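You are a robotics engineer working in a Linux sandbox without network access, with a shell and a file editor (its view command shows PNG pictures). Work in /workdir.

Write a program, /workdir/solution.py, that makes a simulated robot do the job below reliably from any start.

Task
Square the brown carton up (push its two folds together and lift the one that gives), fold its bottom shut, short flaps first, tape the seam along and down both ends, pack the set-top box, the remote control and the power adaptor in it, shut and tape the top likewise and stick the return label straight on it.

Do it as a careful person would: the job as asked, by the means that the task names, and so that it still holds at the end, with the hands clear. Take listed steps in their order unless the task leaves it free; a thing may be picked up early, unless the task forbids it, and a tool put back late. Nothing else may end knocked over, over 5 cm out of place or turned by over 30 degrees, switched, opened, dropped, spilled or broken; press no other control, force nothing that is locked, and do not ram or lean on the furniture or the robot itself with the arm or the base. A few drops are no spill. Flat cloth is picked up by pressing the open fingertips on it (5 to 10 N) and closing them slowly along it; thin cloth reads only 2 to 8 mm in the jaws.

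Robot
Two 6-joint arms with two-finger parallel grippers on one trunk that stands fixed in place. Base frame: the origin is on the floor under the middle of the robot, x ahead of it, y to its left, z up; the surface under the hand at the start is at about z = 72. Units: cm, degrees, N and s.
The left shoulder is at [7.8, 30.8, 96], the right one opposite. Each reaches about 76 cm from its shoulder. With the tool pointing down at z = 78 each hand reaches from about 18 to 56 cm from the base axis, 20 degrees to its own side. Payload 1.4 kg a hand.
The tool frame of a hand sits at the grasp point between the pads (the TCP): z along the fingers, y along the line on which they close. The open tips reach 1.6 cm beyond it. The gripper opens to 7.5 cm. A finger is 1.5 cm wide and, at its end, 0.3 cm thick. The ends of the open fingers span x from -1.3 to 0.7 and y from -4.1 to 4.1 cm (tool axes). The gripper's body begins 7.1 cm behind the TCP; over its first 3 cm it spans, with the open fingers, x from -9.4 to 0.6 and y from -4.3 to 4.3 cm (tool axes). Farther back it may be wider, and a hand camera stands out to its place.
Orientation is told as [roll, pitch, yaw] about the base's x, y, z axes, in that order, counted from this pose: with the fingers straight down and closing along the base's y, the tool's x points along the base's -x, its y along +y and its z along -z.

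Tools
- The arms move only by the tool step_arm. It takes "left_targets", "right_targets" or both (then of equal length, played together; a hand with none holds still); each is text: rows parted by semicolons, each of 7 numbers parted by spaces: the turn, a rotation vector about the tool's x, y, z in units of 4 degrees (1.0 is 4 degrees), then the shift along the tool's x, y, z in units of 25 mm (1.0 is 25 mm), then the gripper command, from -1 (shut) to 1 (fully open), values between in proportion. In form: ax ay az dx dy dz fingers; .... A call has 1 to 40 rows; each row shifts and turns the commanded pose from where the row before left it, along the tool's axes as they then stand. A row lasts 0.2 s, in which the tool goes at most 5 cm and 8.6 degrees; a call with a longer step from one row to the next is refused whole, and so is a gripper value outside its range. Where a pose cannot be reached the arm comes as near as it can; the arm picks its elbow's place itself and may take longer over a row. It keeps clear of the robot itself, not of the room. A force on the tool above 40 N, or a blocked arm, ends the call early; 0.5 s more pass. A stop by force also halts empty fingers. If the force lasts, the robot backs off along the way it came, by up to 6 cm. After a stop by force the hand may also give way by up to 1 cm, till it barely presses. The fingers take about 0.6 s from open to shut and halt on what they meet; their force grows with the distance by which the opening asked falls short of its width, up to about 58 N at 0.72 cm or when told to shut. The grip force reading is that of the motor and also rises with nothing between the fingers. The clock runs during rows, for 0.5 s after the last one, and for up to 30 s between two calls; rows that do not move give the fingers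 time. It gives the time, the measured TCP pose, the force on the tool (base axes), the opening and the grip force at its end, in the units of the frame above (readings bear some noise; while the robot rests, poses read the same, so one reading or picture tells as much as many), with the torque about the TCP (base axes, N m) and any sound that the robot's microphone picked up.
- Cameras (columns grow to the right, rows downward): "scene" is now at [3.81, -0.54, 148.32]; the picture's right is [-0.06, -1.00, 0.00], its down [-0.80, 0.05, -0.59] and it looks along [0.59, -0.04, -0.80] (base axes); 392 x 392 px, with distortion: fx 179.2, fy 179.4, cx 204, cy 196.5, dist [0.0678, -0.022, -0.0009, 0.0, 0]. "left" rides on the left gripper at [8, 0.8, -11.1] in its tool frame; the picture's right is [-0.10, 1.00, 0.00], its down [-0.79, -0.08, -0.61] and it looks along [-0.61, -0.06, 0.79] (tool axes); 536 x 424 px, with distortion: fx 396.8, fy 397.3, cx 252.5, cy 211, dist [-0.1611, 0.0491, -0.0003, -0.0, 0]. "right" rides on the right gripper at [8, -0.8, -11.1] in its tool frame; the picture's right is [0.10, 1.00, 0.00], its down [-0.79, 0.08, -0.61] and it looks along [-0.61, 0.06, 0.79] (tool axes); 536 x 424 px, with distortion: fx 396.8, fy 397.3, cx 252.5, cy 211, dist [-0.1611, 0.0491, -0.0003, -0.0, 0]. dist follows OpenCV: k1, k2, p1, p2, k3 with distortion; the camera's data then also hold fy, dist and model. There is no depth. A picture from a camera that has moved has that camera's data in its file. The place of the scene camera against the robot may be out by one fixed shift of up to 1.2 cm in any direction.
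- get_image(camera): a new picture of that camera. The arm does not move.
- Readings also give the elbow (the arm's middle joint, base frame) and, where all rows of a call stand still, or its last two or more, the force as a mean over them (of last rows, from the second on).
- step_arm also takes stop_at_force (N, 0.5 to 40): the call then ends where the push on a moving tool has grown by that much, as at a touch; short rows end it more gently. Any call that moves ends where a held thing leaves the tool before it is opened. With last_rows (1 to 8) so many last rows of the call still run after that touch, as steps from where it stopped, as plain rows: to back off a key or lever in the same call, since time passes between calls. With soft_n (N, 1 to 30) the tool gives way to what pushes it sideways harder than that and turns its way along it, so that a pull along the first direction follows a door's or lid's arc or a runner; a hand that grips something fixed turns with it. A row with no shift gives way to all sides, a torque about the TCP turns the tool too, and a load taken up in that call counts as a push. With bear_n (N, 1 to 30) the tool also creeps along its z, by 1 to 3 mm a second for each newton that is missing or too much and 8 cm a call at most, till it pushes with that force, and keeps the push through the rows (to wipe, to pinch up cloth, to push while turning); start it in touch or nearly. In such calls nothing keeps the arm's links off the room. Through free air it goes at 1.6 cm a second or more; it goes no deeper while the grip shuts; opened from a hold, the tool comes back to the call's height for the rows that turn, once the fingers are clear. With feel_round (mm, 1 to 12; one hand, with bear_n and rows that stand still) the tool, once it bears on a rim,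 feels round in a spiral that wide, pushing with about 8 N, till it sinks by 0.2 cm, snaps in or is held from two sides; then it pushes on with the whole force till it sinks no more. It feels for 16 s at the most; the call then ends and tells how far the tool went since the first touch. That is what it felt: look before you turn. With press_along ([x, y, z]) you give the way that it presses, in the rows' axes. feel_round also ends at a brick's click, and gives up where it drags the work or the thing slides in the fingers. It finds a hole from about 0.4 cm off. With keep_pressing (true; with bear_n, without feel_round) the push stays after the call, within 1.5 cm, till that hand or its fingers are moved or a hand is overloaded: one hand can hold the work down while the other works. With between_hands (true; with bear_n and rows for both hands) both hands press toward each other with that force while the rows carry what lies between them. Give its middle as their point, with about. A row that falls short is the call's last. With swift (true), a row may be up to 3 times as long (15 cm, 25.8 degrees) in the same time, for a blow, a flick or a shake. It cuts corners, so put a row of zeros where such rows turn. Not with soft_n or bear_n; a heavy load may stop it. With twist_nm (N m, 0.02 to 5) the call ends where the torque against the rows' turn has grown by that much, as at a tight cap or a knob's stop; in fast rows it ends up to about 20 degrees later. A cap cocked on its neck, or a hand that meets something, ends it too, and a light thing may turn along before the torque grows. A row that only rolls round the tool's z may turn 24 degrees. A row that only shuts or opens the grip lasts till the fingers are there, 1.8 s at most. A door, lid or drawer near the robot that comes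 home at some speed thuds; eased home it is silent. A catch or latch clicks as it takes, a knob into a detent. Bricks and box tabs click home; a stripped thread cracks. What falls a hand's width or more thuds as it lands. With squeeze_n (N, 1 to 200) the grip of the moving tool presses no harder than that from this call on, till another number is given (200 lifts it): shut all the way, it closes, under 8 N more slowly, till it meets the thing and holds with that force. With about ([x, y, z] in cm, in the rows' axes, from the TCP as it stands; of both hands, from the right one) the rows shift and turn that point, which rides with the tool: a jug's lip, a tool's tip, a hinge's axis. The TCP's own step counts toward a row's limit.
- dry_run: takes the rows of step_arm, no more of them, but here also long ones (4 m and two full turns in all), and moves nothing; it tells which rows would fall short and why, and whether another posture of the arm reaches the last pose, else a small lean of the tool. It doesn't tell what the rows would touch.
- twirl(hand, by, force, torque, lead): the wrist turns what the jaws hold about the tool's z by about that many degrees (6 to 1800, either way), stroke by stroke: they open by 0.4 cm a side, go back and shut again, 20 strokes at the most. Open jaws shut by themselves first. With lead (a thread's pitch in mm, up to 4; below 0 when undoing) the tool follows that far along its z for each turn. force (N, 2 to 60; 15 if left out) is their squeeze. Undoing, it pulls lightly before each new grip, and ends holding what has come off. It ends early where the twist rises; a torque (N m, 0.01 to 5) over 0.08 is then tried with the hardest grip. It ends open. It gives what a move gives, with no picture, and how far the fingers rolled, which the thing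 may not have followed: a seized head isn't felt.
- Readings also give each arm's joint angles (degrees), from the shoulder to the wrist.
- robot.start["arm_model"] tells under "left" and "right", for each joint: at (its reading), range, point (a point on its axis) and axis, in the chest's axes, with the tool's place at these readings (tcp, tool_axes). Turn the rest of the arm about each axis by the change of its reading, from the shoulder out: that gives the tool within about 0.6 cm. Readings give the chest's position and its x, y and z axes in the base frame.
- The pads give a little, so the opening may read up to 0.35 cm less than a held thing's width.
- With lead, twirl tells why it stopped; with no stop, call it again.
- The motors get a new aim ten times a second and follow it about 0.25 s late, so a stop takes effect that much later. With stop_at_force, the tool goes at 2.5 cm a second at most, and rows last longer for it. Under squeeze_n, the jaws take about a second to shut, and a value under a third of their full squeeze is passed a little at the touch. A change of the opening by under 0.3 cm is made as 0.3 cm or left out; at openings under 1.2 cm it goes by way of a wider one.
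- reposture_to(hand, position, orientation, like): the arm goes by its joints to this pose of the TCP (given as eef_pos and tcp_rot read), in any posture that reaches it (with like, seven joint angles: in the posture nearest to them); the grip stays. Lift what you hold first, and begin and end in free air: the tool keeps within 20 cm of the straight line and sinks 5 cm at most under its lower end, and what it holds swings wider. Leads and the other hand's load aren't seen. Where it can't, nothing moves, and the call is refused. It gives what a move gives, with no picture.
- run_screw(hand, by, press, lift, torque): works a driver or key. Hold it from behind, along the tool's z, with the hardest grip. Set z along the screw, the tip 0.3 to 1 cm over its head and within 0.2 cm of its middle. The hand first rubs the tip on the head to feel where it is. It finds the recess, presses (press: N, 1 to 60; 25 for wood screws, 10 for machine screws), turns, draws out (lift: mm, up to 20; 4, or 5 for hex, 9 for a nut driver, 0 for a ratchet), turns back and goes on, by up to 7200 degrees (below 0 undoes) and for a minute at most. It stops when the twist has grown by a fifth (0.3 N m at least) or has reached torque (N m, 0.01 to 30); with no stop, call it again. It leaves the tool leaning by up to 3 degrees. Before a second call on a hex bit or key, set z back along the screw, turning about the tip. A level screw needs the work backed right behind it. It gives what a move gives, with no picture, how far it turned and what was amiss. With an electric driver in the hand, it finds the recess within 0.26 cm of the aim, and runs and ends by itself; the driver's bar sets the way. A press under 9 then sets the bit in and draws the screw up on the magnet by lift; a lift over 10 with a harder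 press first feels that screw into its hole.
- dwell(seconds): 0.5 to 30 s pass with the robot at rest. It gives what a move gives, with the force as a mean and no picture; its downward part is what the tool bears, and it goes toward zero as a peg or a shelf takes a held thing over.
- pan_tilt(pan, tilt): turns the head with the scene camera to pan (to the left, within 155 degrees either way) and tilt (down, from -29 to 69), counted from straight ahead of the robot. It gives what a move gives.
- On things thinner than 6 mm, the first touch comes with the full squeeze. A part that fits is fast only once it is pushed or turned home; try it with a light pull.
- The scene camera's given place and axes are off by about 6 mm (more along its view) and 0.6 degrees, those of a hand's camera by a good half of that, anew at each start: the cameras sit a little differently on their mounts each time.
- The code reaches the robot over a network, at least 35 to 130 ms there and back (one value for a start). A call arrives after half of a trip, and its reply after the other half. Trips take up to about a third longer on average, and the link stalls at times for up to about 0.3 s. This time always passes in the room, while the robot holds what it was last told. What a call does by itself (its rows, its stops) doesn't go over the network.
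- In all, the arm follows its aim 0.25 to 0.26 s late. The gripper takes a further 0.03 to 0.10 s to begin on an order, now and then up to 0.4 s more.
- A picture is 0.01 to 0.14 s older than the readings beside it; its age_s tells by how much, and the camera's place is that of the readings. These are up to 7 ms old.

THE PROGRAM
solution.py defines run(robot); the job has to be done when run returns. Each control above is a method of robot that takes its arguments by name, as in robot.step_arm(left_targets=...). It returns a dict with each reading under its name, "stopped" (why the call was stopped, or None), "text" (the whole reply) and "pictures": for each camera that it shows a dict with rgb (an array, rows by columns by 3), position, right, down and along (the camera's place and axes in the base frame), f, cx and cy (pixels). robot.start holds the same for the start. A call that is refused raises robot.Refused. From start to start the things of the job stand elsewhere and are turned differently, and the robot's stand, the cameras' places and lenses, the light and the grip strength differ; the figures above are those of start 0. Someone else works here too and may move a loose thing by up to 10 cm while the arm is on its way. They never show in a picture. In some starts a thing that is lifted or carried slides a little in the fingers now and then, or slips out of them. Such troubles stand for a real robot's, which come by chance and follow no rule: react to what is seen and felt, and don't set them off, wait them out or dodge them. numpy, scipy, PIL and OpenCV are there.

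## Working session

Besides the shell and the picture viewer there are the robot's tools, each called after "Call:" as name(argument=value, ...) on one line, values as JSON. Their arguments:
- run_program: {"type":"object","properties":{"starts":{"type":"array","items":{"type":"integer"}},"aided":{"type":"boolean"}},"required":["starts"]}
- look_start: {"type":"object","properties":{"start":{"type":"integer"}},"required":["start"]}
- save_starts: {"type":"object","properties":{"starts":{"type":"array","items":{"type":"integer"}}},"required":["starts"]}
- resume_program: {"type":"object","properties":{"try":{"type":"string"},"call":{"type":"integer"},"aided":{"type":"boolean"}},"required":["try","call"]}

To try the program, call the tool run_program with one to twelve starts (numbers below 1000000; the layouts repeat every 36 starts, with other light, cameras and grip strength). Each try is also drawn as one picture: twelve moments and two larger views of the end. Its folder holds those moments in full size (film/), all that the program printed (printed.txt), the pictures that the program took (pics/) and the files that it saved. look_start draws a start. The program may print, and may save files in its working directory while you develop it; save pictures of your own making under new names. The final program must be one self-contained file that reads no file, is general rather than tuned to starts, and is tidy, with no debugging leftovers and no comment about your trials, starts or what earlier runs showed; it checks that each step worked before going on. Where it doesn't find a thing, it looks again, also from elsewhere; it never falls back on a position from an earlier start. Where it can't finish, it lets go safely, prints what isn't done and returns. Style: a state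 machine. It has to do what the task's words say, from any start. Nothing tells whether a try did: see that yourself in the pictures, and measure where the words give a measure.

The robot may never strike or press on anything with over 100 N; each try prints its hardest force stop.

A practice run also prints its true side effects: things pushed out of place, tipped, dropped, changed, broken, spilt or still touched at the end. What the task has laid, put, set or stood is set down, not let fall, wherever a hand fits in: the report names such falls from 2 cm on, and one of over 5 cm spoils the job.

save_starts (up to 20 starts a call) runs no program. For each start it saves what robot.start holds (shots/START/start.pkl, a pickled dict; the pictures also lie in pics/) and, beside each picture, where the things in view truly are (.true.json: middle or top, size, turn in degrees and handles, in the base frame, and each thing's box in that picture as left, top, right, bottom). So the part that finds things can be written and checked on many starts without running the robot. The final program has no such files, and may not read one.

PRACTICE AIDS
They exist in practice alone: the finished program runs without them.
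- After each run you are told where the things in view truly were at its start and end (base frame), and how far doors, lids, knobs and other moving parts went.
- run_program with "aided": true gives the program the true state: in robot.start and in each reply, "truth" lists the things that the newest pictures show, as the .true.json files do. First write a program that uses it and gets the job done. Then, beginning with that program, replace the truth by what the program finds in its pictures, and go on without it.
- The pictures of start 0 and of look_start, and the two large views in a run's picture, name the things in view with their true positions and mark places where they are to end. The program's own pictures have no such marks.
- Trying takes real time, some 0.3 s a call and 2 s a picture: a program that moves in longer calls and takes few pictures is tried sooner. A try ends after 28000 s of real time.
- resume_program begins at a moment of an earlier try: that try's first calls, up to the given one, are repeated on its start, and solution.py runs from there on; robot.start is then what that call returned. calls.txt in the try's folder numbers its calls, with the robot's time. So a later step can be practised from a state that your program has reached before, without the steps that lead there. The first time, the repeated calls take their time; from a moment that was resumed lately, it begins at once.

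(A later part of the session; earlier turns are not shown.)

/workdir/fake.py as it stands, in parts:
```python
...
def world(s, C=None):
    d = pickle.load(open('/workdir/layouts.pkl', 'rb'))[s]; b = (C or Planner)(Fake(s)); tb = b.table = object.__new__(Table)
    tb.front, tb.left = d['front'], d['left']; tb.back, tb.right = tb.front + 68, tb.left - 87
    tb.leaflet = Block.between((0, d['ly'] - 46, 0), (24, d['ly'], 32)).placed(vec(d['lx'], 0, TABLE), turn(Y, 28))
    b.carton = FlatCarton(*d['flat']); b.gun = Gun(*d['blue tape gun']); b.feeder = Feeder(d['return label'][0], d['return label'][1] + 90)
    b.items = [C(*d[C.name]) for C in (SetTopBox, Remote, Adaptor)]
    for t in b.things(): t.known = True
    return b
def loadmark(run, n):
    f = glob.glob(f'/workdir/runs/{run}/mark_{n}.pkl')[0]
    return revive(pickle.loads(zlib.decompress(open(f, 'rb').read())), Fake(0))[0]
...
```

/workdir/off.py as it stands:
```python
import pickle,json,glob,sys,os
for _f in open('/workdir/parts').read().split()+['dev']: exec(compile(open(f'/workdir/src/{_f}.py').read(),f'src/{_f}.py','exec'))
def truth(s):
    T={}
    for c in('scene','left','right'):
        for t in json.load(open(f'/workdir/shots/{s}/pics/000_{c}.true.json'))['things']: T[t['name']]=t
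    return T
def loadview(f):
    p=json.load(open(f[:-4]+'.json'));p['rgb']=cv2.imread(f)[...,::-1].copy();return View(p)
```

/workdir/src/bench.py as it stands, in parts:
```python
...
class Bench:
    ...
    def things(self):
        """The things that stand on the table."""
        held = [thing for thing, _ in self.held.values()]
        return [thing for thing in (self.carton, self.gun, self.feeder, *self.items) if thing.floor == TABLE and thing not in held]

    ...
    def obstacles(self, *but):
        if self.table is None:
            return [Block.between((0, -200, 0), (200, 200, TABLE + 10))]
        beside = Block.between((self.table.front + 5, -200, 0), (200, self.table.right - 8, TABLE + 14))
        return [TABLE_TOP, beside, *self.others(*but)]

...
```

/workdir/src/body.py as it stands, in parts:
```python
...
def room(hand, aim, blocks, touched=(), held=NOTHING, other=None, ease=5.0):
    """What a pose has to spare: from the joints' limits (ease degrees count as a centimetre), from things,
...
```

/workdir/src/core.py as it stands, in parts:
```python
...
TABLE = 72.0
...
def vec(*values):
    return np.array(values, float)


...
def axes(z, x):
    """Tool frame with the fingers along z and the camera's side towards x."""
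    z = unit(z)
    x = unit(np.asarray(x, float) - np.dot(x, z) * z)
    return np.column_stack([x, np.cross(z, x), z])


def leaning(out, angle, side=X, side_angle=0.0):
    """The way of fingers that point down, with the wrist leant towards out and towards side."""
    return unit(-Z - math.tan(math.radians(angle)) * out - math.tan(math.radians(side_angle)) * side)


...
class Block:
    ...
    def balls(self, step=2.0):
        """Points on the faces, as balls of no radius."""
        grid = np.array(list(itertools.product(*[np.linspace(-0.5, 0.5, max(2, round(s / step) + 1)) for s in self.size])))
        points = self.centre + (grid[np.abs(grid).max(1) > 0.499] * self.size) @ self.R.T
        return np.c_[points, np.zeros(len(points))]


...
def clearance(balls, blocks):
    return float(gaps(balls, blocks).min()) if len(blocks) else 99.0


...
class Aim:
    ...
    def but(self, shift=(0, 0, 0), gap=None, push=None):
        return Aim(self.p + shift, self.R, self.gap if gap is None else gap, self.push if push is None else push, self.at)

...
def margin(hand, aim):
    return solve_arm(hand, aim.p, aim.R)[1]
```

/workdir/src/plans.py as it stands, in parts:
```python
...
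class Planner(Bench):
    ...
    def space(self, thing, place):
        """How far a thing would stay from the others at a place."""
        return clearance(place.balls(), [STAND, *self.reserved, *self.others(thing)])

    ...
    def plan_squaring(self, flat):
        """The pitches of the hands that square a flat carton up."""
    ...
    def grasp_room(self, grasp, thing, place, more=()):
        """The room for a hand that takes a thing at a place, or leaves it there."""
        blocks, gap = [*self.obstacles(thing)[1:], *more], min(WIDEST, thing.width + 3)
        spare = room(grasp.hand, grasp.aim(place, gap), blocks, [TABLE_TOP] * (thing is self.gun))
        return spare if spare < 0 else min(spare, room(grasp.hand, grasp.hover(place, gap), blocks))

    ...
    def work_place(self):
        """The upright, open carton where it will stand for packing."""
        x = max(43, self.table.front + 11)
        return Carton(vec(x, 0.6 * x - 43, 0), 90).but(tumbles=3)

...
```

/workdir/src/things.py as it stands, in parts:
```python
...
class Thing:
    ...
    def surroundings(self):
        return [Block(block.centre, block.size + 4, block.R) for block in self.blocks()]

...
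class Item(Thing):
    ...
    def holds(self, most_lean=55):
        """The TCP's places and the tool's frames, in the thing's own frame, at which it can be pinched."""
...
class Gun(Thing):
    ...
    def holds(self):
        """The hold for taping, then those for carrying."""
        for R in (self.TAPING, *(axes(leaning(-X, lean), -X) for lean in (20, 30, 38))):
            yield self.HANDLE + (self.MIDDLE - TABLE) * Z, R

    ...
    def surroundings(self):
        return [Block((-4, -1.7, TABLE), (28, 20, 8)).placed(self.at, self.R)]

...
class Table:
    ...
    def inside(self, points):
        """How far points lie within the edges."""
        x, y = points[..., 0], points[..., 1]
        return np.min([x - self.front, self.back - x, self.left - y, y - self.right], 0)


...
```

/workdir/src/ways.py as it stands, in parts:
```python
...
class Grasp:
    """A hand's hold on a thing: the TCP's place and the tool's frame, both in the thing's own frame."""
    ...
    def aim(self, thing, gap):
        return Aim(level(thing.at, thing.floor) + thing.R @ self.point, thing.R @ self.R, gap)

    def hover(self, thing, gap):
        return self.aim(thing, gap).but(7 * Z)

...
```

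```bash
cd /workdir; sed -n '/def hinge/,/^class SetTopBox/p' src/things.py; cat t_a.py; cat t_spots.py; sed -n '/^class Look/,/^def search_plan/p' src/cam.py
```

```text
    def hinge(self, k):
        """The middle of a flap's hinge, the way out over its wall, and the flap's length."""
        out = self.R @ self.OUTWARD[k]
        return self.rim + out * ((self.LENGTH if k < 2 else self.WIDTH) / 2 - 0.2), out, self.SHORT_FLAP if k < 2 else self.LONG_FLAP


class Item(Thing):
    """One of the things to pack: a box, known by its top face.

    Its berth in the carton is told by how far along it may lie, how far across and up, by its turn, and by the lean of
    the hand that puts it there. The short flaps are bent far down, so only a low thing may lie off the middle."""

    size, jut, weight, middle, footing, steepness = vec(0, 0, 0), 0.0, 1.0, Z, 4.0, 0.47

    @property
    def height(self):
        return self.floor + self.size[2]

    def outline(self):
        length, width = self.size[:2] / 2
        return np.array([sheet(-length, length, width, self.height, self.height)])

    def bulk(self):
        return [Block((self.floor + self.size[2] / 2) * Z, self.size + 2 * self.jut * X)]

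    def look(self, view):
        return Look(view, neutral(view), view.pinkness)

    @property
    def width(self):
        return self.size[1]

    def holds(self, most_lean=55):
        """The TCP's places and the tool's frames, in the thing's own frame, at which it can be pinched."""
        for side, lean, flip in itertools.product((0, 8, -8), (0, 12, -12, 25, -25, 40, -40, 55, -55), (1, -1)):
            R = axes(leaning(X, lean, Y, side), flip * X)
            depth = min(2.0, self.size[2] - 0.45 - abs(R[2, 0]) - 3 * abs(R[2, 1]))
            if depth > 0.8 and abs(lean) <= most_lean:
                yield (self.size[2] - depth) * Z + (0.8 * R[0, 2]) * X - R @ TIP, R


class SetTopBox(Item):
from t_spots import *
for s in sys.argv[1:]:
  print('==',s)
  for r in records('156_start'+s):
    t=r['found']; e=error(r)
    if r['state']=='survey' and not isinstance(t,Gun): continue
    if e is not None and (abs(e[:2]).max()>1.3 or abs(e[2])>9) and not isinstance(t,Carton) or (e is None and not isinstance(t,Card) and t.way_from(r['guesses'][0])>2):
        vs=views_of(r); g=r['guesses'][0]; e0=error(r,g)
        print(r['n'], r['state'][:4], t.name[:6], 'q%.2f'%r['quality'], 'e',e if e is None else e.round(1), 'guess', e0 if e0 is None else e0.round(1), 'd%.1f'%t.way_from(g), [(*np.round(t.look(v).agreement(t.faces()),2).tolist(), round(g.look(v).agreement(g.faces())[1],2), int(math.degrees(math.asin(unit(v.at-level(t.at,t.height))[2])))) for v in vs])
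from fake import *
NAMES={'tape gun':'blue tape gun','label feeder':'return label','label':'return label'}
def records(run):
    n,S=pickle.load(open(f'runs/{run}/spots.pkl','rb')); pics=sorted(glob.glob(f'runs/{run}/pics/*.png'),key=lambda f:int(os.path.basename(f).split('_')[0]))
    for b in S:
        r=revive(pickle.loads(zlib.decompress(b)),None); r['pics']=pics[-n:] if n else []; r['run']=run; yield r
def views_of(r):
    out=[]
    for shot,at,R,op,col in r['views']:
        v=loadview(r['pics'][shot]); v.at,v.R=at,R; v.open=np.unpackbits(op)[:v.open.size].reshape(v.open.shape)>0; v.balance(col); out.append(v)
    return out
def error(r,t=None):
    t=t or r['found']; T=r['T']
    try:
        if isinstance(t,FlatCarton):
            q=T['brown carton inside']; d=t.at-vec(*q['top'])-4.2*heading(q['yaw']+90)-7.5*heading(q['yaw']); y=wrap(t.yaw-q['yaw'],180)
        elif isinstance(t,Carton):
            c,u,v,w=frame(T); d=t.centre-c; y=wrap(t.yaw-bearing(u),180)
        elif isinstance(t,Gun):
            q=T['blue tape gun']; d=t.at-vec(*q['centre']); y=wrap(t.yaw-q['yaw'],180)
        else:
            q=T[NAMES.get(t.name,t.name)]; d=t.at-vec(*q['centre']); y=wrap(t.yaw-q['yaw']-90*isinstance(t,Label),180)
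    except Exception: return None
    d=level(d)-r['gauge']; return np.r_[(t.R.T@d)[:2],y]
if __name__=='__main__':
    lim=float(sys.argv[1]); by=collections.defaultdict(list)
    for run in sys.argv[2:]:
        for k,r in enumerate(records(run)):
            e=error(r)
            if e is None or r['state']=='survey': continue
            t=r['found']; key=(t.name[:7]+str(getattr(t,'tumbles','')),'far' if len(r['views'])==1 else 'near')
            if r['quality']>=0.5: by[key].append(e)
            if key[1]=='near' and (norm(e[:2])>lim or abs(e[2])>4*lim) or r['quality']<0.5: print(run,k,r['n'],r['state'],*key,f1(e),'q%.2f'%r['quality'])
    for key,E in sorted(by.items()): E=np.array(E); print(*key,len(E),'mean',f1(E.mean(0)),'sd',f1(E.std(0)),'max',f1(np.abs(E).max(0)))
class Look:
    """How a kind of thing shows in a view: how like it each pixel is, and a measure that steps at its edge."""

    def __init__(self, view, likeness, contrast):
        self.view, self.likeness, self.contrast = view, likeness.astype(np.float32), contrast
        self.votes = np.where(view.open, 2 * self.likeness - 1, 0).astype(np.float32)

    def cover(self, faces):
        return self.view.shape(self.view.project(faces))

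    def score(self, faces):
        """The votes within an outline, weighted by the size of a pixel on the table."""
        return float(self.votes[self.cover(faces)].sum() * ((self.view.at[2] - TABLE) / self.view.focal[0]) ** 2)

    def agreement(self, faces):
        """Which share of an outline is in sight, and how well it is filled by the thing and only just."""
        inside = self.cover(faces)
        width = 2 * max(2, round(0.08 * math.sqrt(inside.sum()))) + 1
        ring = (cv2.dilate(inside.astype(np.uint8), np.ones((width, width))) > 0) & ~inside & self.view.open
        seen = inside & self.view.open
        filled = self.likeness[seen].sum() / (seen.sum() + self.likeness[ring].sum() + 1)
        return seen.sum() / (inside.sum() + 1), float(filled)

    def edges(self, faces, reach, shares):
        """For points on the outline of faces (camera axes): which are usable, their normals and the edge's pixels."""
        view = self.view
        points = edge_points(faces, shares)
        pixels = view.pixels(points)
        along = view.pixels(points + 0.01 * (np.roll(faces, -1, 1) - faces)[:, :, None]) - pixels
        normals = along[..., ::-1] * (1, -1) / (np.linalg.norm(along, axis=-1, keepdims=True) + 1e-9)
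        inward = view.pixels(points + 0.01 * (faces.mean(1)[:, None, None] - points)) - pixels
        normals *= -np.sign((normals * inward).sum(-1, keepdims=True))
        pixels, normals = pixels.reshape(-1, 2), normals.reshape(-1, 2)
        usable = ~pierces(view.rays(pixels + 0.3 * normals), faces) & (points[..., 2].ravel() > 3)
        offsets = np.arange(-reach - 3, reach + 3.1, 0.5)
        lines = pixels[:, None] + offsets[:, None] * normals[:, None]
        like, contrast, seen = (sample(image, lines) for image in (self.likeness, self.contrast, view.open))
        window = lambda image, a, b: sum(image[:, 6 + k:len(offsets) - 6 + k] for k in range(a, b + 1)) / (b - a + 1)
        step = np.maximum(window(contrast, -3, -1) - window(contrast, 1, 3), 0)
        gate = ramp(window(like, -6, -2) - window(like, 2, 6), 0.15, 0.6) * (window(seen, -6, 6) > 0.99)
        strength = step * gate / (1 + (offsets[6:-6] / reach) ** 2)
        peak = strength.argmax(1)
        near = np.abs(np.arange(strength.shape[1]) - peak[:, None]) <= 3
        found = (near * step ** 3 * offsets[6:-6]).sum(1) / ((near * step ** 3).sum(1) + 1e-12)
        usable &= (gate[np.arange(len(peak)), peak] > 0.5) & (strength.max(1) > 0.01) & (seen[:, len(offsets) // 2] > 0.99)
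        return usable, normals[usable], (pixels + found[:, None] * normals)[usable]


def edge_points(faces, shares):
    return faces[:, :, None] + shares[:, None] * (np.roll(faces, -1, 1) - faces)[:, :, None]


def pierces(rays, faces):
    """Whether rays from the origin go through any of the parallelograms."""
    frames = np.stack([faces[:, 0], faces[:, 1] - faces[:, 0], faces[:, 3] - faces[:, 0]], -1)
    k = np.einsum("fij,nj->nfi", np.linalg.pinv(frames), rays)
    return ((k[..., 1:] > 0) & (k[..., 1:] < k[..., :1])).all(-1).any(1)


def fit_edges(looks, model, spread, reaches, noise):
    """Fits numbers, each about 0 with its spread, so that the outlines of model(numbers) lie on the looks' edges.

    The model gives faces in each camera's axes. Reach and noise are in cm at the thing. Edge points of a look that
    face the same way share their weight. Returns the numbers and, for each look, how many edge points agree."""
    spread, shares = np.asarray(spread, float), np.linspace(0.06, 0.94, 9)
    x = np.zeros(len(spread))
    for reach in reaches:
        faces = model(x * spread)
        scales = [look.view.focal[0] / max(8, np.median(f[..., 2])) for look, f in zip(looks, faces)]
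        edges = [look.edges(f, max(2, round(reach * scale)), shares) for look, f, scale in zip(looks, faces, scales)]

        def misses(x):
            return [((look.view.pixels(edge_points(f, shares).reshape(-1, 3)[usable]) - target) * normals).sum(1) / scale
                    for look, f, scale, (usable, normals, target) in zip(looks, model(x * spread), scales, edges)]

        miss = np.concatenate(misses(x))
        slope = np.array([np.concatenate(misses(x + 1e-3 * e)) - miss for e in np.eye(len(x))]).T / 1e-3
        alike = np.concatenate([np.exp(-cdist(normals, normals, "sqeuclidean") / 0.1).sum(1) for _, normals, _ in edges])
        share = 2 / np.maximum(alike, 5) / noise ** 2
        step = np.zeros(len(x))
        for width in (2 * reach, reach / 2, reach / 4, reach / 5):
            weight = share / (1 + ((miss + slope @ step) / max(width, 2 * noise)) ** 2) ** 2
            normal = slope.T @ (weight[:, None] * slope) + np.eye(len(x))
            step = -np.linalg.solve(normal, slope.T @ (weight * miss) + x)
        x = x + step
    return x * spread, [int((np.abs(m) < 0.35).sum()) for m in misses(x)]


PLAN_CORNER, PLAN_STEP, PLAN_SHAPE = vec(100, 45, 0), 0.4, (220, 320)


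def plan_spots(z):
    """The places that the pixels of a plan of the table stand for."""
    rows, cols = np.indices(PLAN_SHAPE)
    return level(PLAN_CORNER, z) - PLAN_STEP * (rows[..., None] * X + cols[..., None] * Y)


def plan(view, image, z):
    return sample(image, view.project(plan_spots(z)))


def search_plan(look, outlines, z, allowed):
```

```bash
cd /workdir; cat src/plans.py; sed -n '/^def best_of/,/^def [a-z_]*(.*:$/p' src/*.py | head -30
```

```text
# ---------------------------------------------------------------- choosing places and postures

STATION = vec(45, -15, 0)


class Planner(Bench):
    """Chooses places for the things and postures for the hands; each plan ends with the room that it leaves."""

    def frames(self, options, trials, blocks, enough=1.2, girth=0.0):
        """For each hand the first tool frame with enough room, else the best.

        trials(hand, R) lists the aims of a move, each with the blocks that the fingertips touch then; girth keeps the arms farther apart."""
        chosen, stands, least = {}, itertools.repeat(None), np.inf
        for hand, frames in options.items():
            chosen[hand], spare = best_of(frames, lambda R: (room(hand, aim, blocks, touched, other=other)
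                                                             for (aim, touched), other in zip(trials(hand, R), stands)), enough)
            stands, least = [arm_balls(hand, aim) + (0, 0, 0, girth) for aim, _ in trials(hand, chosen[hand])], min(least, spare)
        return chosen, least

    def space(self, thing, place):
        """How far a thing would stay from the others at a place."""
        return clearance(place.balls(), [STAND, *self.reserved, *self.others(thing)])

    def places(self, thing, xs, ys, yaws, cost, gap, real=None):
        """The free ones of some places for a thing, the cheapest first."""
        places = sorted((thing.but(at=vec(x, y, 0), yaw=yaw) for x in xs for y in ys for yaw in yaws), key=cost)
        return (place for place in places if self.table.inside(place.at) > place.footing and self.space(real or thing, place) >= gap)

    def plan_squaring(self, flat):
        """The pitches of the hands that square a flat carton up."""
        blocks, along = self.obstacles(self.carton)[1:], heading(flat.yaw)

        def spares(hand, pitch):
            stops = ((2, 1.3, 0), (2, 0, 0), (2, 1.3, 5), *([(2, 13.5, 6)] if hand == "left" else [(70, 0, 0), (100, 0, 0), (146, 0, 0)]))
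            for angle, off, up in stops:
                aim = squaring_aim(hand, flat, pitch, angle).but(up * Z - SIDE[hand] * off * along)
                yield min(room(hand, aim, blocks), hand_balls(aim, 3)[:, 2].min() - TABLE + 0.5, margin(hand, aim) / 10 - 0.5)

        found = {hand: best_of((10, 20, 30, 0), lambda pitch: spares(hand, pitch), 2.0) for hand in SIDE}
        return {hand: pitch for hand, (pitch, _) in found.items()}, min(clearance(leaning_wall(flat).balls(), blocks), *(s for _, s in found.values()))

    def plan_drag(self, thing, goal, points):
        """points tells where each hand presses on the thing."""
        def trials(hand, R):
            for share, up in ((0, 0), (1, 0), (0.5, 0), (0, 5), (1, 5)):
                yield dragging_aim(thing.towards(goal, share), points[hand], R, up), [Block.between((0, -200, 0), (200, 200, thing.height))]

        options = {hand: postures(hand, thing.at, range(8, 76, 8), (0, 45, -45)) for hand in points}
        return self.frames(options, trials, self.obstacles(thing)[1:], girth=7)

    def plan_clamp(self, carton, goal):
        """The way on which the carton is led to a goal, and the frames of the hands."""
        plan = self.plan_stages(carton, goal, False)
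        if plan[1] < 0.4 and goal.tumbles == carton.tumbles and min(carton.yaw, goal.yaw) > 122:
            return max(plan, self.plan_stages(carton, goal, True), key=lambda plan: plan[1])
        return plan

    def plan_stages(self, carton, goal, crosswise):
        way, tipping = [Stage(carton, goal, k, crosswise) for k in range(len(Stage.TUMBLE))], goal.tumbles > carton.tumbles
        height = 25 if tipping else carton.bulk()[0].size[2]

        def trials(hand, R):
            for k, off, up in [(k, 0.3, 0) for k in (-1, 0, 2, 4)] + [(k, 3, up) for k in (0, -1) for up in (0, 2)]:
                slab = Block(level(way[k].point, TABLE + height / 2), (way[k].span, 40, height), turn(Z, way[k].yaw))
                yield clamp_aim(hand, R, way[k], off).but(up * Z), [slab]

        def options(hand):
            pitches = (60, 55, 65, 50, 70, 45) if tipping else (10, 0, 20, 30, 40, -10, -20, 50, 60, 70)
            steep = [(pitch, lean, 45) for lean in (24, 17, 10, 3) for pitch in (30, 45, 15) if not tipping]
            for pitch, lean, roll in [*itertools.product(pitches, (40, 46, 35, 31), [0]), *steep]:
                yield turn(X, -pitch) @ axes(leaning(SIDE[hand] * X, lean), Y) @ turn(Z, SIDE[hand] * roll)

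        frames, spare = self.frames({hand: options(hand) for hand in SIDE}, trials, self.obstacles(self.carton))
        return (way, frames), min(spare, *(clearance(stage.bulk.balls(4), [STAND, *self.others(self.carton)]) + 0.5 for stage in way[2:]))

    def plan_folding(self, carton, flaps):
        """flaps tells which hand folds which flap."""
        def trials(hand, R):
            k = flaps[hand]
            hinge, out, _ = carton.hinge(k)
            wall = Block(hinge - 6.2 * Z - out, (2, carton.WIDTH if k < 2 else carton.LENGTH, 10), turn(Z, bearing(out)))
            standing = [flap_block(carton, j, -8, False) for j in (2, 3) if k < 2]
            for angle in (145 if k < 2 else 92, 0, 45, 80):
                yield flap_aim(carton, k, R, angle), [flap_block(carton, k, angle, True), wall, *standing]
            yield flap_aim(carton, k, R, 0, 2.5).but(3 * Z), [flap_block(carton, k, 0, True), *standing]

        def frames(hand, k):
            hinge, out, _ = carton.hinge(k)
            if k < 2:
                return [axes(leaning(out, lean, -carton.away, pitch), -carton.away) for pitch in (19, 15, 24, 29) for lean in (9, 5, 14)]
            return [R for R in postures(hand, hinge, range(20, 70, 7), (0, 30, -30, 60, -60, 90, -90)) if -0.85 < R[:, 2] @ out / -R[2, 2] < -0.3]

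        return self.frames({hand: frames(hand, k) for hand, k in flaps.items()}, trials, self.obstacles(self.carton), 0.7 if flaps is SHORT_FLAPS else 1.2)

    def plan_taping(self, carton):
        """The left hand's frames while it straddles the seam and while it steadies the carton.

        The robot refuses commands that bring the right palm near the left arm's links, so these are kept well apart."""
        blocks, body = self.obstacles(self.carton, self.gun), [carton.body()]
        gun = Grasp("right", *next(self.gun.holds())).load(self.gun)
        first, second = ([roller_aim(carton, *row) for row in rows] for rows in ((TAPE_START[0], *TAPE_UP[::2], *TAPE_ON), TAPE_DOWN + TAPE_OFF))
        gun_room = min(min(room("right", aim, blocks, held=gun.balls), room("right", aim, body)) for aim in first + second)
        if gun_room < -1:
            return None, None, gun_room
        start, middle, *stands = (arm_balls("right", aim, gun.balls) for aim in (first[0], first[-1], *second[::2], second[-2]))
        palms = np.concatenate([placed(HAND_BODY, *arm_pose("right", commanded_angles("right", aim.but(2.2 * carton.away), gun)))
                                for aim in second[1:len(TAPE_DOWN)]])

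        def straddling(R):
            for up, stand in ((0.5, middle), (7, start), (4, middle)):
                yield room("left", straddle_aim(carton, R, up), blocks, body, other=stand)

        def steadying(R):
            for back, stand in ((5, middle), *((0.3, stand) for stand in stands)):
                yield room("left", steady_aim(carton, R, back), blocks, body, other=stand, ease=7)
            yield 0.5 * apart(palms, link_balls("left", commanded_angles("left", steady_aim(carton, R, 0, 16)))) - 4.6

        options = [axes(leaning(carton.along, pitch, carton.away, side), carton.along) for side in (0, 8, -8) for pitch in (42, 50, 58)]
        straddle, straddle_room = best_of(options, straddling, 1.0)
        steady, steady_room = best_of(postures("left", carton.rim, range(36, 76, 8), (0, 30, -30, 60, -60, 90, -90)), steadying, 1.2)
        return straddle, steady, min(gun_room, straddle_room, steady_room)

    def plan_labelling(self, carton):
        """The left hand's frames for peeling and for laying, the label's place across the carton, the right hand's frame."""
        blocks, body = self.obstacles(self.carton), [carton.body()]
        round_feeder = self.obstacles(self.carton, self.feeder) + body

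        def left_room(option):
            slant, peeling, side, laying, across = option
            for back, gap in ((9.5, 0), (0, 2.5), (5, 2.5)):
                yield room("left", peeling_aim(self.feeder, pinch_frame(side, slant, peeling), back, gap), round_feeder)
            for up, back in ((0.6, 0), (7, 0), (3, 5)):
                yield room("left", laying_aim(label_place(carton, across), pinch_frame(side, slant, laying), up, 0, back), blocks, body)

        options = itertools.product((0, -20, -40), (15, 22, 8, 30), (1, -1), (28, 34), (-3.7, 3.7))
        (slant, peeling, side, laying, across), first = best_of(options, left_room, 0.8)
        label, laying = label_place(carton, across), pinch_frame(side, slant, laying)
        left = arm_balls("left", laying_aim(label, laying, 1))
        pressing, second = best_of(postures("right", carton.rim, range(8, 50, 8), (0, 45, -45) if first > 0 else (0,)),
                                   lambda R: (room("right", dab_aim(label, R, along, 0, up), blocks, body, other=other)
                                              for along, up, other in ((0.5, 0, left), (-4.5, 0, None), (4.5, 0, left), (6, 6, left))), 1.0)
        return pinch_frame(side, slant, peeling), laying, across, pressing, min(first, second)

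    def home_room(self, carton):
        """The room for laying the gun back where it was, beside the carton."""
        blocks, home = self.obstacles(self.carton, self.gun)[1:] + carton.blocks(), self.gun_home
        return min(clearance(home.balls(), carton.blocks()) - 1.5,
                   max(room("right", Grasp("right", *hold).aim(home, 5), blocks) for hold in home.holds()))

    def grasp_room(self, grasp, thing, place, more=()):
        """The room for a hand that takes a thing at a place, or leaves it there."""
        blocks, gap = [*self.obstacles(thing)[1:], *more], min(WIDEST, thing.width + 3)
        spare = room(grasp.hand, grasp.aim(place, gap), blocks, [TABLE_TOP] * (thing is self.gun))
        return spare if spare < 0 else min(spare, room(grasp.hand, grasp.hover(place, gap), blocks))

    def pinches(self, thing):
        """The grasps that reach a thing where it lies."""
        return [grasp for grasp in (Grasp(hand, *hold) for hold in thing.holds() for hand in SIDE) if self.grasp_room(grasp, thing, thing) > 0.3]

    def plan_relay(self, thing, wanted, ideal):
        """A grasp that reaches a thing, and a place from which one of the wanted grasps can then take it."""
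        firsts = self.pinches(thing)

        def cost(place):
            return norm((place.at - ideal) * (0.5, 1, 0)) + abs(wrap(place.yaw - thing.yaw)) / 8

        def best_grasp(grasps, place, enough, more=()):
            return best_of(grasps, lambda grasp: [self.grasp_room(grasp, thing, place, more)], enough)

        def spares(place):
            yield min(max(grasp.reach - norm(level(place.at - shoulder(grasp.hand))) for grasp in grasps) for grasps in (firsts, wanted))
            yield 0.3 * self.space(thing, place)
            yield best_grasp(wanted, place, 1.2, self.reserved)[1]
            yield 2 * best_grasp(firsts, place, 0.6)[1]

        if not firsts or not wanted:
            return None
        xs = np.arange(max(26, self.table.front + 4.5), 70, 3)
        place, _ = best_of(self.places(thing, xs, np.arange(-72, 12, 2), range(-180, 180, 15), cost, 1), spares, 1.2, 0.3)
        return place and (best_grasp(firsts, place, 0.6)[0], place)

    def plan_draw(self, item):
        """The nearest place where an item could be pinched, and the hand that can drag it there."""
        grasps = [Grasp(hand, point, R) for point, R in item.holds() for hand in SIDE if abs(R[2, 1]) < 0.05]

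        def spares(option):
            place, hand = option
            yield max(self.grasp_room(grasp, item, place) for grasp in grasps)
            yield 0.5 + min(self.space(item, item.towards(place, share)) + 2 * (share < 0.3) for share in np.linspace(0.1, 1, 10))
            yield self.plan_drag(item, place, {hand: 0 * X})[1]

        hands = [hand for hand in SIDE if self.plan_drag(item, item, {hand: 0 * X})[1] > -0.3]
        places = self.places(item, np.arange(26, 66, 3), np.arange(-60, 28, 3), [item.yaw], lambda place: norm(place.at - item.at), 2)
        return best_of(((place, hand) for place in places if norm(place.at - item.at) > 3 for hand in hands), spares, 1.0, -0.3)

    def work_place(self):
        """The upright, open carton where it will stand for packing."""
        x = max(43, self.table.front + 11)
        return Carton(vec(x, 0.6 * x - 43, 0), 90).but(tumbles=3)

    def shut_in(self, item):
        """Whether no hand could get at an item with the carton at its work place."""
        later = copy.copy(self)
        later.carton = self.work_place().but(known=True, LENGTH=Carton.LENGTH + 3, WIDTH=Carton.WIDTH + 3)
        return not later.pinches(item) and later.plan_draw(item)[1] < 0.5

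    def plan_packing(self, item, grasp, carton):
        """The item's place in the carton and the hand's lean there."""
        shifts, across, up, yaw, lean = item.berth
        places = [packed(item, carton, along, across, TABLE + 0.7 + up, yaw + flip) for along in shifts for flip in (0, 180)]
        blocks = self.obstacles(self.carton, item)[1:] + carton_walls(carton)
        place, spare = best_of(places, lambda place: (room(grasp.hand, aim, blocks) for aim in packing_way(grasp, place, carton, lean)[::-1]), 0.9)
        return place, lean, spare

    def packing_grasps(self, item, carton):
        """The grasps with which an item can be lowered into the carton."""
        grasps = [Grasp(hand, *hold) for hold in item.holds(12) for hand in SIDE]
        spares = [self.plan_packing(item, grasp, carton)[2] for grasp in grasps]
        return [grasp for grasp, spare in zip(grasps, spares) if spare > min(0.3, max(spares) - 0.3)], max(spares)

    def plan_station(self, carton, yaws, spare):
        """A place near the middle of the work area where a step has room and to which the carton can be led."""
        def cost(place):
            return norm(place.at - STATION) + abs(place.yaw - yaws[0]) / 3

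        def spares(place):
            yield self.plan_clamp(self.carton, place)[1] + 0.3
            yield spare(place)

        places = itertools.islice(self.places(carton, np.arange(39, 56, 2), np.arange(-35, -6, 2), yaws, cost, 0.8, self.carton), 250)
        return best_of(places, spares, 0.7)
def best_of(options, scores, enough=np.inf, least=-np.inf):
    """The option whose worst score is highest, and that score; scores(option) yields them one by one."""
    best, top = None, least
    for option in options:
        worst = np.inf
        for score in scores(option):
            worst = min(worst, score)
            if worst <= top:
                break
        if worst > top:
            best, top = option, worst
            if top >= enough:
                break
    return best, top


class Block:
    """A box in the room: its middle, axes and size."""

    CORNERS = np.array(list(itertools.product((-0.5, 0.5), repeat=3)))
    FACES = [(0, 1, 3, 2), (4, 5, 7, 6), (0, 1, 5, 4), (2, 3, 7, 6), (0, 2, 6, 4), (1, 3, 7, 5)]

    def __init__(self, centre, size, R=np.eye(3)):
        self.centre, self.size, self.R = np.asarray(centre, float), np.asarray(size, float), R
        self.planes = np.column_stack([R.T, -R.T @ self.centre])

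    @classmethod
    def between(cls, low, high):
        return cls(np.add(low, high) / 2, np.subtract(high, low))
```

```bash
cd /workdir; for s in 26 35; do grep -v "arm can" runs/156_start$s/printed.txt | cut -c1-900 | head -40; ls runs/156_start$s/mark* | xargs -n1 basename | tr '\n' ' '; done; cat fake.py
```

```text
gauge 0.4 1.3
stow_gun: the tape gun is out of reach
40 stow_gun; stow_gun: the tape gun is out of reach
45 stow_gun; stow_gun: the tape gun is out of reach
50 stow_gun; stow_gun: the tape gun is out of reach
55 stow_gun; stow_gun: the tape gun is out of reach
60 stow_gun; stow_gun: the tape gun is out of reach
gave up
65 stow_gun; Not done: square the carton up
mark_0.pkl mark_40.pkl mark_45.pkl mark_50.pkl mark_55.pkl mark_60.pkl mark_65.pkl gauge -1.6 -1.2
40 stow_gun; 68 make_room: flat e[0.0 0.0 -0.8] w2
94 make_room: flat? w2
105 make_room: flat? w2
117 make_room: flat? w2
129 make_room: flat? w2
140 make_room: flat? w2
152 make_room: flat? w2
164 make_room: flat? w2
176 make_room: flat? w2
187 make_room: flat? w2
199 make_room: flat? w2
211 make_room: flat? w2
223 make_room: flat? w2
233 make_room: flat? w2
245 make_room: flat? w2
255 make_room: flat? w2
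Not done: square the carton up
mark_0.pkl mark_105.pkl mark_117.pkl mark_129.pkl mark_140.pkl mark_152.pkl mark_164.pkl mark_176.pkl mark_187.pkl mark_199.pkl mark_211.pkl mark_223.pkl mark_233.pkl mark_245.pkl mark_255.pkl mark_40.pkl mark_68.pkl mark_94.pkl from off import *
class Fake:
    """ideal arms; pictures replayed from a run folder"""
    class Refused(Exception): pass
    def __init__(s, start, folder=None):
        s.start = pickle.load(open(f'/workdir/shots/{start}/start.pkl', 'rb')); s.r = dict(s.start); s.r['stopped'] = None; s.r['text'] = ''; s.t = 0
        s.pics = sorted(glob.glob(f'{folder}/pics/*.png'))[3:] if folder else []
        s.pose = {h: (vec(*s.r[h + '_eef_pos']), Rotation.from_euler('xyz', s.r[h + '_tcp_rot'], degrees=True).as_matrix() @ DOWN) for h in SIDE}; s.width = {h: 0 for h in SIDE}
    def step_arm(s, left_targets=None, right_targets=None, **k):
        for h, t in (('left', left_targets), ('right', right_targets)):
            if not t: continue
            p, R = s.pose[h]
            for row in t.split(';'):
                v = vec(*map(float, row.split())); p = p + R @ v[3:6] * 2.5; R = R @ from_rotvec(v[:3] * 4)
            s.pose[h] = p, R; s.r[h + '_eef_pos'] = list(p); s.r[h + '_tcp_rot'] = list(to_rpy(R)); s.r[h + '_opening'] = max(s.width[h], (v[6] + 1) * 3.75)
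        s.t += 0.5 + 0.2 * len((left_targets or right_targets).split(';')); s.r['t'] = s.t
        return dict(s.r)
    def pan_tilt(s, **k): return dict(s.r)
    def dwell(s, seconds): s.t += seconds; return dict(s.r)
    def get_image(s, camera):
        f = s.pics.pop(0); assert camera in f, (camera, f)
        p = json.load(open(f[:-4] + '.json')); p['rgb'] = cv2.imread(f)[..., ::-1].copy()
        return dict(s.r, pictures={camera: p})
def drawn(v, faces, scale=1.0, pts=None, flip=False):
    im = cv2.resize(np.clip(v.rgb[..., ::-1] * 150 * (.5 + .5 * v.open[..., None]), 0, 255).astype(np.uint8), None, fx=scale, fy=scale, interpolation=cv2.INTER_CUBIC if scale > 1 else cv2.INTER_AREA)
    for q in v.project(faces): cv2.polylines(im, [np.round(((np.clip(q, -2000, 2000) + .5) * scale - .5) * 16).astype(np.int32)], True, (0, 255, 255), 1, cv2.LINE_AA, 4)
    return im[::-1, ::-1].copy() if flip else im
def sheetpng(ims, cols, out='/workdir/v/a.png'):
    H = max(i.shape[0] for i in ims); W = max(i.shape[1] for i in ims); ims = [cv2.copyMakeBorder(i, 0, H - i.shape[0], 0, W - i.shape[1], 0) for i in ims]
    while len(ims) % cols: ims.append(ims[0] * 0)
    cv2.imwrite(out, np.vstack([np.hstack(ims[i:i + cols]) for i in range(0, len(ims), cols)]))
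def world(s, C=None):
    d = pickle.load(open('/workdir/layouts.pkl', 'rb'))[s]; b = (C or Planner)(Fake(s)); tb = b.table = object.__new__(Table)
    tb.front, tb.left = d['front'], d['left']; tb.back, tb.right = tb.front + 68, tb.left - 87
    tb.leaflet = Block.between((0, d['ly'] - 46, 0), (24, d['ly'], 32)).placed(vec(d['lx'], 0, TABLE), turn(Y, 28))
    b.carton = FlatCarton(*d['flat']); b.gun = Gun(*d['blue tape gun']); b.feeder = Feeder(d['return label'][0], d['return label'][1] + 90)
    b.items = [C(*d[C.name]) for C in (SetTopBox, Remote, Adaptor)]
    for t in b.things(): t.known = True
    return b
def loadmark(run, n):
    f = glob.glob(f'/workdir/runs/{run}/mark_{n}.pkl')[0]
    return revive(pickle.loads(zlib.decompress(open(f, 'rb').read())), Fake(0))[0]
def runview(job, f, rest=True):
    """a picture of a run as the program saw it (arms at rest masked)"""
    cam = f.split('_')[-1][:-4]; v = loadview(f); E = job.eyes
    v.at, v.R = E.place(cam, E.told(cam, v), E.fix[cam], job.arms.offset.get(cam))
    if cam == 'scene' and rest: v = v.without(sum((arm_parts(h, rest_aim(h)) for h in SIDE), []), .9)
    v.balance(E.colour[cam]); return v
def closeviews(job, fs, gap=0.0):
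    """pictures taken together, the arms masked where their own cameras say they are"""
    E=job.eyes; cams=[f.split('_')[-1][:-4] for f in fs]; vs=[loadview(f) for f in fs]; aims={h:rest_aim(h) for h in SIDE}
    for c,v in zip(cams,vs):
        if c!='scene': aims[c]=Aim(*arm_pose(c,E.told(c,v)+job.arms.offset[c]),gap)
    out=[]
    for c,v in zip(cams,vs):
        v.at,v.R=E.place(c,E.told(c,v),E.fix[c],job.arms.offset.get(c))
        for h in SIDE:
            parts=arm_parts(h,aims[h]); v=v.without(parts[:3],.35) if h==c else v.without(parts,.9)
        v.balance(E.colour[c]); out.append(v)
    return out
```

```bash
cd /workdir; cat > t_b.py <<'E'
from fake import *
import time
j=loadmark('156_start26',40)
for t in j.things(): print(t.name, t.at.round(1), round(t.yaw))
print(j.table.front,j.table.left,j.table.right,j.table.back, j.table.leaflet.centre, j.table.leaflet.size)
g=j.gun
for hold in g.holds():
    gr=Grasp('right',*hold); print(j.grasp_room(gr,g,g), margin('right',gr.aim(g,5)), margin('right',gr.hover(g,5)), gr.aim(g,5).p, [round(room('right',gr.aim(g,5),[b]),1) for b in j.obstacles(g)[1:]])
w=world(26); print(w.gun.at,w.gun.yaw,w.table.front,w.table.right, [round(w.grasp_room(Grasp('right',*h),w.gun,w.gun),2) for h in g.holds()])
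for n in (68,94,105,117,129,140,152):
    j=loadmark('156_start35',n); print(n,[(t.name[:4], *t.at[:2].round(1), round(t.yaw)) for t in j.things()])
print(j.table.front,j.table.left)
E
python t_b.py | sed 's/np.float64//g'; sed -n '/^def room/,/^def [a-z_]*(/p' src/body.py
```

```text
carton [ 53.5 -14.9   0. ] -81
tape gun [ 67.8 -42.1   0. ] 31
label feeder [77.4 15.3  0. ] -11
set-top box [63.7 10.3  0. ] 162
remote control [57.1 22.8  0. ] 17
power adaptor [50.3 13.5  0. ] 89
39.599999999999994 27.8 -60.2 100.0 [104.81 -12.2   80.49] [24. 30. 32.]
-5.417715976769375 -10.088579883846876 -10.088579883846876 [ 64.39 -46.17  74.6 ] [-5.4, -5.4, -5.4, -5.4, -5.4, -5.4, -5.4]
-8.455595079971184 -25.27797539985592 -30.07112733689884 [ 64.39 -46.17  74.6 ] [-8.5, -8.5, -8.5, -8.5, -8.5, -8.5, -8.5]
-5.083663259452672 -8.41831629726336 -12.849597328096152 [ 64.39 -46.17  74.6 ] [-5.1, -5.1, -5.1, -5.1, -5.1, -5.1, -5.1]
-0.28497675485089646 4.319464450036321 0.5751162257455178 [ 64.39 -46.17  74.6 ] [0.5, 0.5, 0.5, 0.5, 0.5, 0.5, 0.5]
[ 65.6 -45.4   0. ] 24.0 38.0 -62.400000000000006 [-6.17, -6.18, -3.49, 2.39]
68 [('cart', (46.8), (-34.3), -100), ('tape', (52.7), (-70.0), 0), ('labe', (66.6), (-3.8), -20), ('set-', (44.1), (-7.3), 161), ('remo', (43.4), (4.2), 21), ('powe', (58.1), (-2.1), 85)]
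94 [('cart', (46.8), (-34.3), -100), ('tape', (52.7), (-70.0), 0), ('labe', (66.6), (-3.8), -20), ('set-', (37.6), (-63.3), -176), ('remo', (43.4), (4.2), 21), ('powe', (58.1), (-2.1), 85)]
105 [('cart', (46.0), (-34.0), -90), ('tape', (52.7), (-70.0), 0), ('labe', (66.6), (-3.8), -20), ('set-', (37.6), (-63.3), -176), ('remo', (43.4), (4.2), 21), ('powe', (58.1), (-2.1), 85)]
117 [('cart', (46.0), (-34.0), -90), ('tape', (52.7), (-70.0), 0), ('labe', (66.6), (-3.8), -20), ('set-', (37.6), (-63.3), -176), ('remo', (43.4), (4.2), 21), ('powe', (58.1), (-2.1), 85)]
129 [('cart', (46.0), (-34.0), -90), ('tape', (52.7), (-70.0), 0), ('labe', (66.6), (-3.8), -20), ('set-', (37.6), (-63.3), -176), ('remo', (43.4), (4.2), 21), ('powe', (58.1), (-2.1), 85)]
140 [('cart', (46.0), (-34.0), -90), ('tape', (52.7), (-70.0), 0), ('labe', (66.6), (-3.8), -20), ('set-', (37.6), (-63.3), -176), ('remo', (43.4), (4.2), 21), ('powe', (58.1), (-2.1), 85)]
152 [('cart', (46.0), (-34.0), -90), ('tape', (52.7), (-70.0), 0), ('labe', (66.6), (-3.8), -20), ('set-', (37.6), (-63.3), -176), ('remo', (43.4), (4.2), 21), ('powe', (58.1), (-2.1), 85)]
33.2 9.799999999999997
def room(hand, aim, blocks, touched=(), held=NOTHING, other=None, ease=5.0):
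    """What a pose has to spare: from the joints' limits (ease degrees count as a centimetre), from things,
    from the other arm and, beyond the fingertips, from what they touch."""
    q, reach = solve_arm(hand, aim.p, aim.R)
    spare = min(reach / ease - 0.4, 2.5)
    if spare < -0.4:
        return spare - 3
    own, links = hand_balls(aim, held=held), link_balls(hand, q)
    whole = np.concatenate([own, links])
    spare = min(spare, clearance(own, TRUNK), clearance(whole, [STAND, *blocks]) - 0.3)
    if spare > -1 and len(touched):
        balls = np.concatenate([hand_balls(aim, 2.0), links])
        scale = 8 / np.minimum(np.abs((balls[:, :3] - aim.tip) @ aim.R[:, 2]) + (balls[:, 3] > 0) * 8 + 0.1, 8)
        spare = min(spare, (gaps(balls, touched) * scale).min())
    if spare > -1 and other is not None:
        spare = min(spare, apart(whole, other) - 1.5)
    return float(spare)


def postures(hand, point, tilts=range(0, 76, 8), rolls=(0, 45, -45, 90, -90)):
```

```bash
cd /workdir; cat > t_b.py <<'E'
from fake import *
import time
j=loadmark('156_start26',40)
g=j.gun
for lean in (38,44,50,56,62):
    gr=Grasp('right',g.HANDLE + (g.MIDDLE - TABLE) * Z,axes(leaning(-X, lean), -X)); print(lean, j.grasp_room(gr,g,g), margin('right',gr.aim(g,5)), margin('right',gr.hover(g,5)))
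j=loadmark('156_start35',105); flat=j.carton
print(j.plan_squaring(flat))
for t in j.things()[1:]:
    t.known=False; print(t.name, j.plan_squaring(flat)); t.known=True
ideal = flat.but(at=vec(max(43, j.table.front + 12), min(-20, j.table.left - 46), 0), yaw=-90); print(ideal.at, j.work_place().at, j.table.right)
for t in j.items: print(t.name, clearance(t.balls(), ideal.surroundings()))
for y in range(-40,-20,2): print(y, [ (round(j.plan_squaring(flat.but(at=vec(x,y,0)))[1],1), round(j.space(flat,flat.but(at=vec(x,y,0))),1)) for x in (43,46,49,52)], j.table.inside(vec(43,y,0)))
E
python t_b.py | sed 's/np.float64//g'; cat t_dry.py
```

```text
38 -0.28497675485089646 4.319464450036321 0.5751162257455178
44 1.6689088261919411 13.311144936331218 10.344544130959704
50 1.621896365317383 21.719906745897646 19.782544209468853
56 0.20423351476478047 29.427117976365906 28.79955213076832
62 -1.1871808168280324 36.2563552160167 37.25416140157628
({'left': 20, 'right': 30}, 1.71201241414834)
tape gun ({'left': 20, 'right': 30}, 1.71201241414834)
label feeder ({'left': 20, 'right': 30}, 1.71201241414834)
set-top box ({'left': 20, 'right': 30}, 2.15498492315461)
remote control ({'left': 20, 'right': 30}, 1.71201241414834)
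power adaptor ({'left': 20, 'right': 30}, 1.71201241414834)
[ 45.2 -36.2   0. ] [ 44.2  -16.48   0.  ] -77.80000000000001
set-top box 3.357232570121589
remote control 15.781103487384947
power adaptor 8.68408792281004
-40 [(-1.0, 1.6), (-0.0, 1.6), (-0.4, 1.6), (-5.4, 1.6)] 9.799999999999997
-38 [(-0.2, 3.6), (0.1, 3.6), (0.3, 3.6), (-3.6, 3.6)] 9.799999999999997
-36 [(0.8, 5.6), (0.5, 5.6), (0.3, 5.6), (-1.3, 5.6)] 9.799999999999997
-34 [(2.0, 7.6), (1.7, 7.6), (0.5, 6.8), (-1.7, 5.7)] 9.799999999999997
-32 [(1.1, 6.8), (1.0, 6.1), (0.4, 4.9), (-2.1, 3.9)] 9.799999999999997
-30 [(0.2, 4.8), (-0.1, 4.6), (-0.1, 3.0), (-2.0, 2.0)] 9.799999999999997
-28 [(0.2, 2.8), (-0.6, 2.6), (-0.5, 1.1), (-1.9, 0.1)] 9.799999999999997
-26 [(0.2, 0.9), (-1.1, 0.6), (-1.1, 0.6), (-1.3, -1.3)] 9.799999999999997
-24 [(0.2, 0.4), (-1.3, -1.3), (-1.3, -1.3), (-1.3, -1.3)] 9.799999999999997
-22 [(0.3, 0.3), (-1.3, -1.3), (-1.3, -1.3), (-1.3, -1.3)] 9.799999999999997
from fake import *
def _cmd(s,h,a): s.last_q[h]=solve_arm(h,a.p,a.R)[0]; return a.p,a.R
_real=Arms.command
Arms.command=_cmd
class Dry(Job):
    def views(s,*h): return []
    def look_round(s,guesses=None):
        s.spot(s.carton,[],guesses)
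    tt=0
    def spot(s,thing,views,guesses=None,within=0):
        if guesses: g=guesses[0]; thing.__class__,thing.__dict__=type(g),dict(vars(g),known=True)
        return True
    def holding(s,h): return h in s.held
    def go(s,ways,**o):
        pass
        for h,w in ways.items():
            for a in (w if isinstance(w,list) else [w]):
                if margin(h,a)<0: s.o+=' !%s%.0f'%(h[0],margin(h,a))
        super().go(ways,**o)
    def step2(s): pass
    def pick(s,t,g): s.o+=' %s%.0f/%.1f'%(g.hand[0].upper(),math.degrees(math.acos(-g.R[2,2])),s.grasp_room(g,t,t)); super().pick(t,g); s.arms.robot.width[g.hand]=t.width
    def put(s,h,p): s.o+='>%.0f,%.0f'%tuple(p.at[:2])*isinstance(p,Item); super().put(h,p)
    def drag(s,t,g,*a): s.o+=' drag%.0f'%t.way_from(g); super().drag(t,g,*a)
    def lead(s,g): s.o+=" %s%.0f,%.0f,%.0f/%.1f"%("st"[g.tumbles-s.carton.tumbles],*g.at[:2],g.yaw,s.plan_clamp(s.carton,g)[1]); super().lead(g); s.tt=g.tumbles
    def check_unmoved(s,t): pass
    def peel(s): r=super().peel(); s.o+=' L%.1f'%s.plan_labelling(s.carton)[-1]; return r
    def fold(s,f,*a): s.o+=' f%.1f'%s.plan_folding(s.carton,f)[1]; return super().fold(f,*a)
    def tape(s): s.o+=' T%.1f'%s.plan_taping(s.carton)[2]; return super().tape()
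    def release(s,h,p,g):
        if p.floor>TABLE: s.o+=' P%.1f'%s.plan_packing(*s.held[h],s.carton)[2]
        s.arms.robot.width[h]=0; super().release(h,p,g)
Carton.top_in=lambda c,v: ('taped','plain','open')[b.tt-1] if c.taped else ('plain','open')[b.tt]
Carton.roofed_in=lambda c,v: np.ones(2,bool)
Carton.taped_share=lambda c,v: 1
_pl=Arms.play
def play(s,steps,*a,**k):
    r=_pl(s,steps,*a,**k); s.heard='snap rip'
    if any(s.aim[h].push.any() for h in SIDE):
        lq,ld=dict(s.last_q),dict(s.lead)
        d=apart(*[arm_balls(h,Aim(*_real(s,h,s.aim[h]),s.gap[h])) for h in SIDE]); s.last_q,s.lead=lq,ld
        if d<2: b.o+=' ~%.1f'%d
    return r
Arms.play=play
_tr=Arms.travel
def travel(s,goals,blocks):
    try: _tr(s,goals,blocks)
    except Trouble:
        b.dbg=(goals,blocks); raise
Arms.travel=travel
def dry(k):
    global b
    b=world(k,Dry); b.o=''; t0=time.time()
    if k==8: b.gun.at[1]=-57
    b.gun_home,b.taping=None,[Grasp("right",*next(b.gun.holds()))]; b.parking=vec(b.table.front+22,b.table.right,0); b.rest()
    st=b.stow_gun
    try:
        for n in range(45):
            if st: t1=time.time(); st=st(); b.o+=' |'+'(%.0fs)'%(time.time()-t1)*(time.time()-t1>15); open(f'/tmp/dry{k}.txt','w').write(b.o+'\n')
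    except Trouble as e: b.o+=' TROUBLE %s %s'%(st.__name__,e)
    print(k,b.o.replace(' |','|'),'%.0fs %.0fs'%(time.time()-t0,b.arms.robot.t),flush=True)

    return b
if __name__=='__main__':
    for k in map(int,sys.argv[1:]): dry(k)
```

View /workdir/runs/156_start35/film/06.png

```text
The path /workdir/runs/156_start35/film/06.png does not exist. Please provide a valid path.
```

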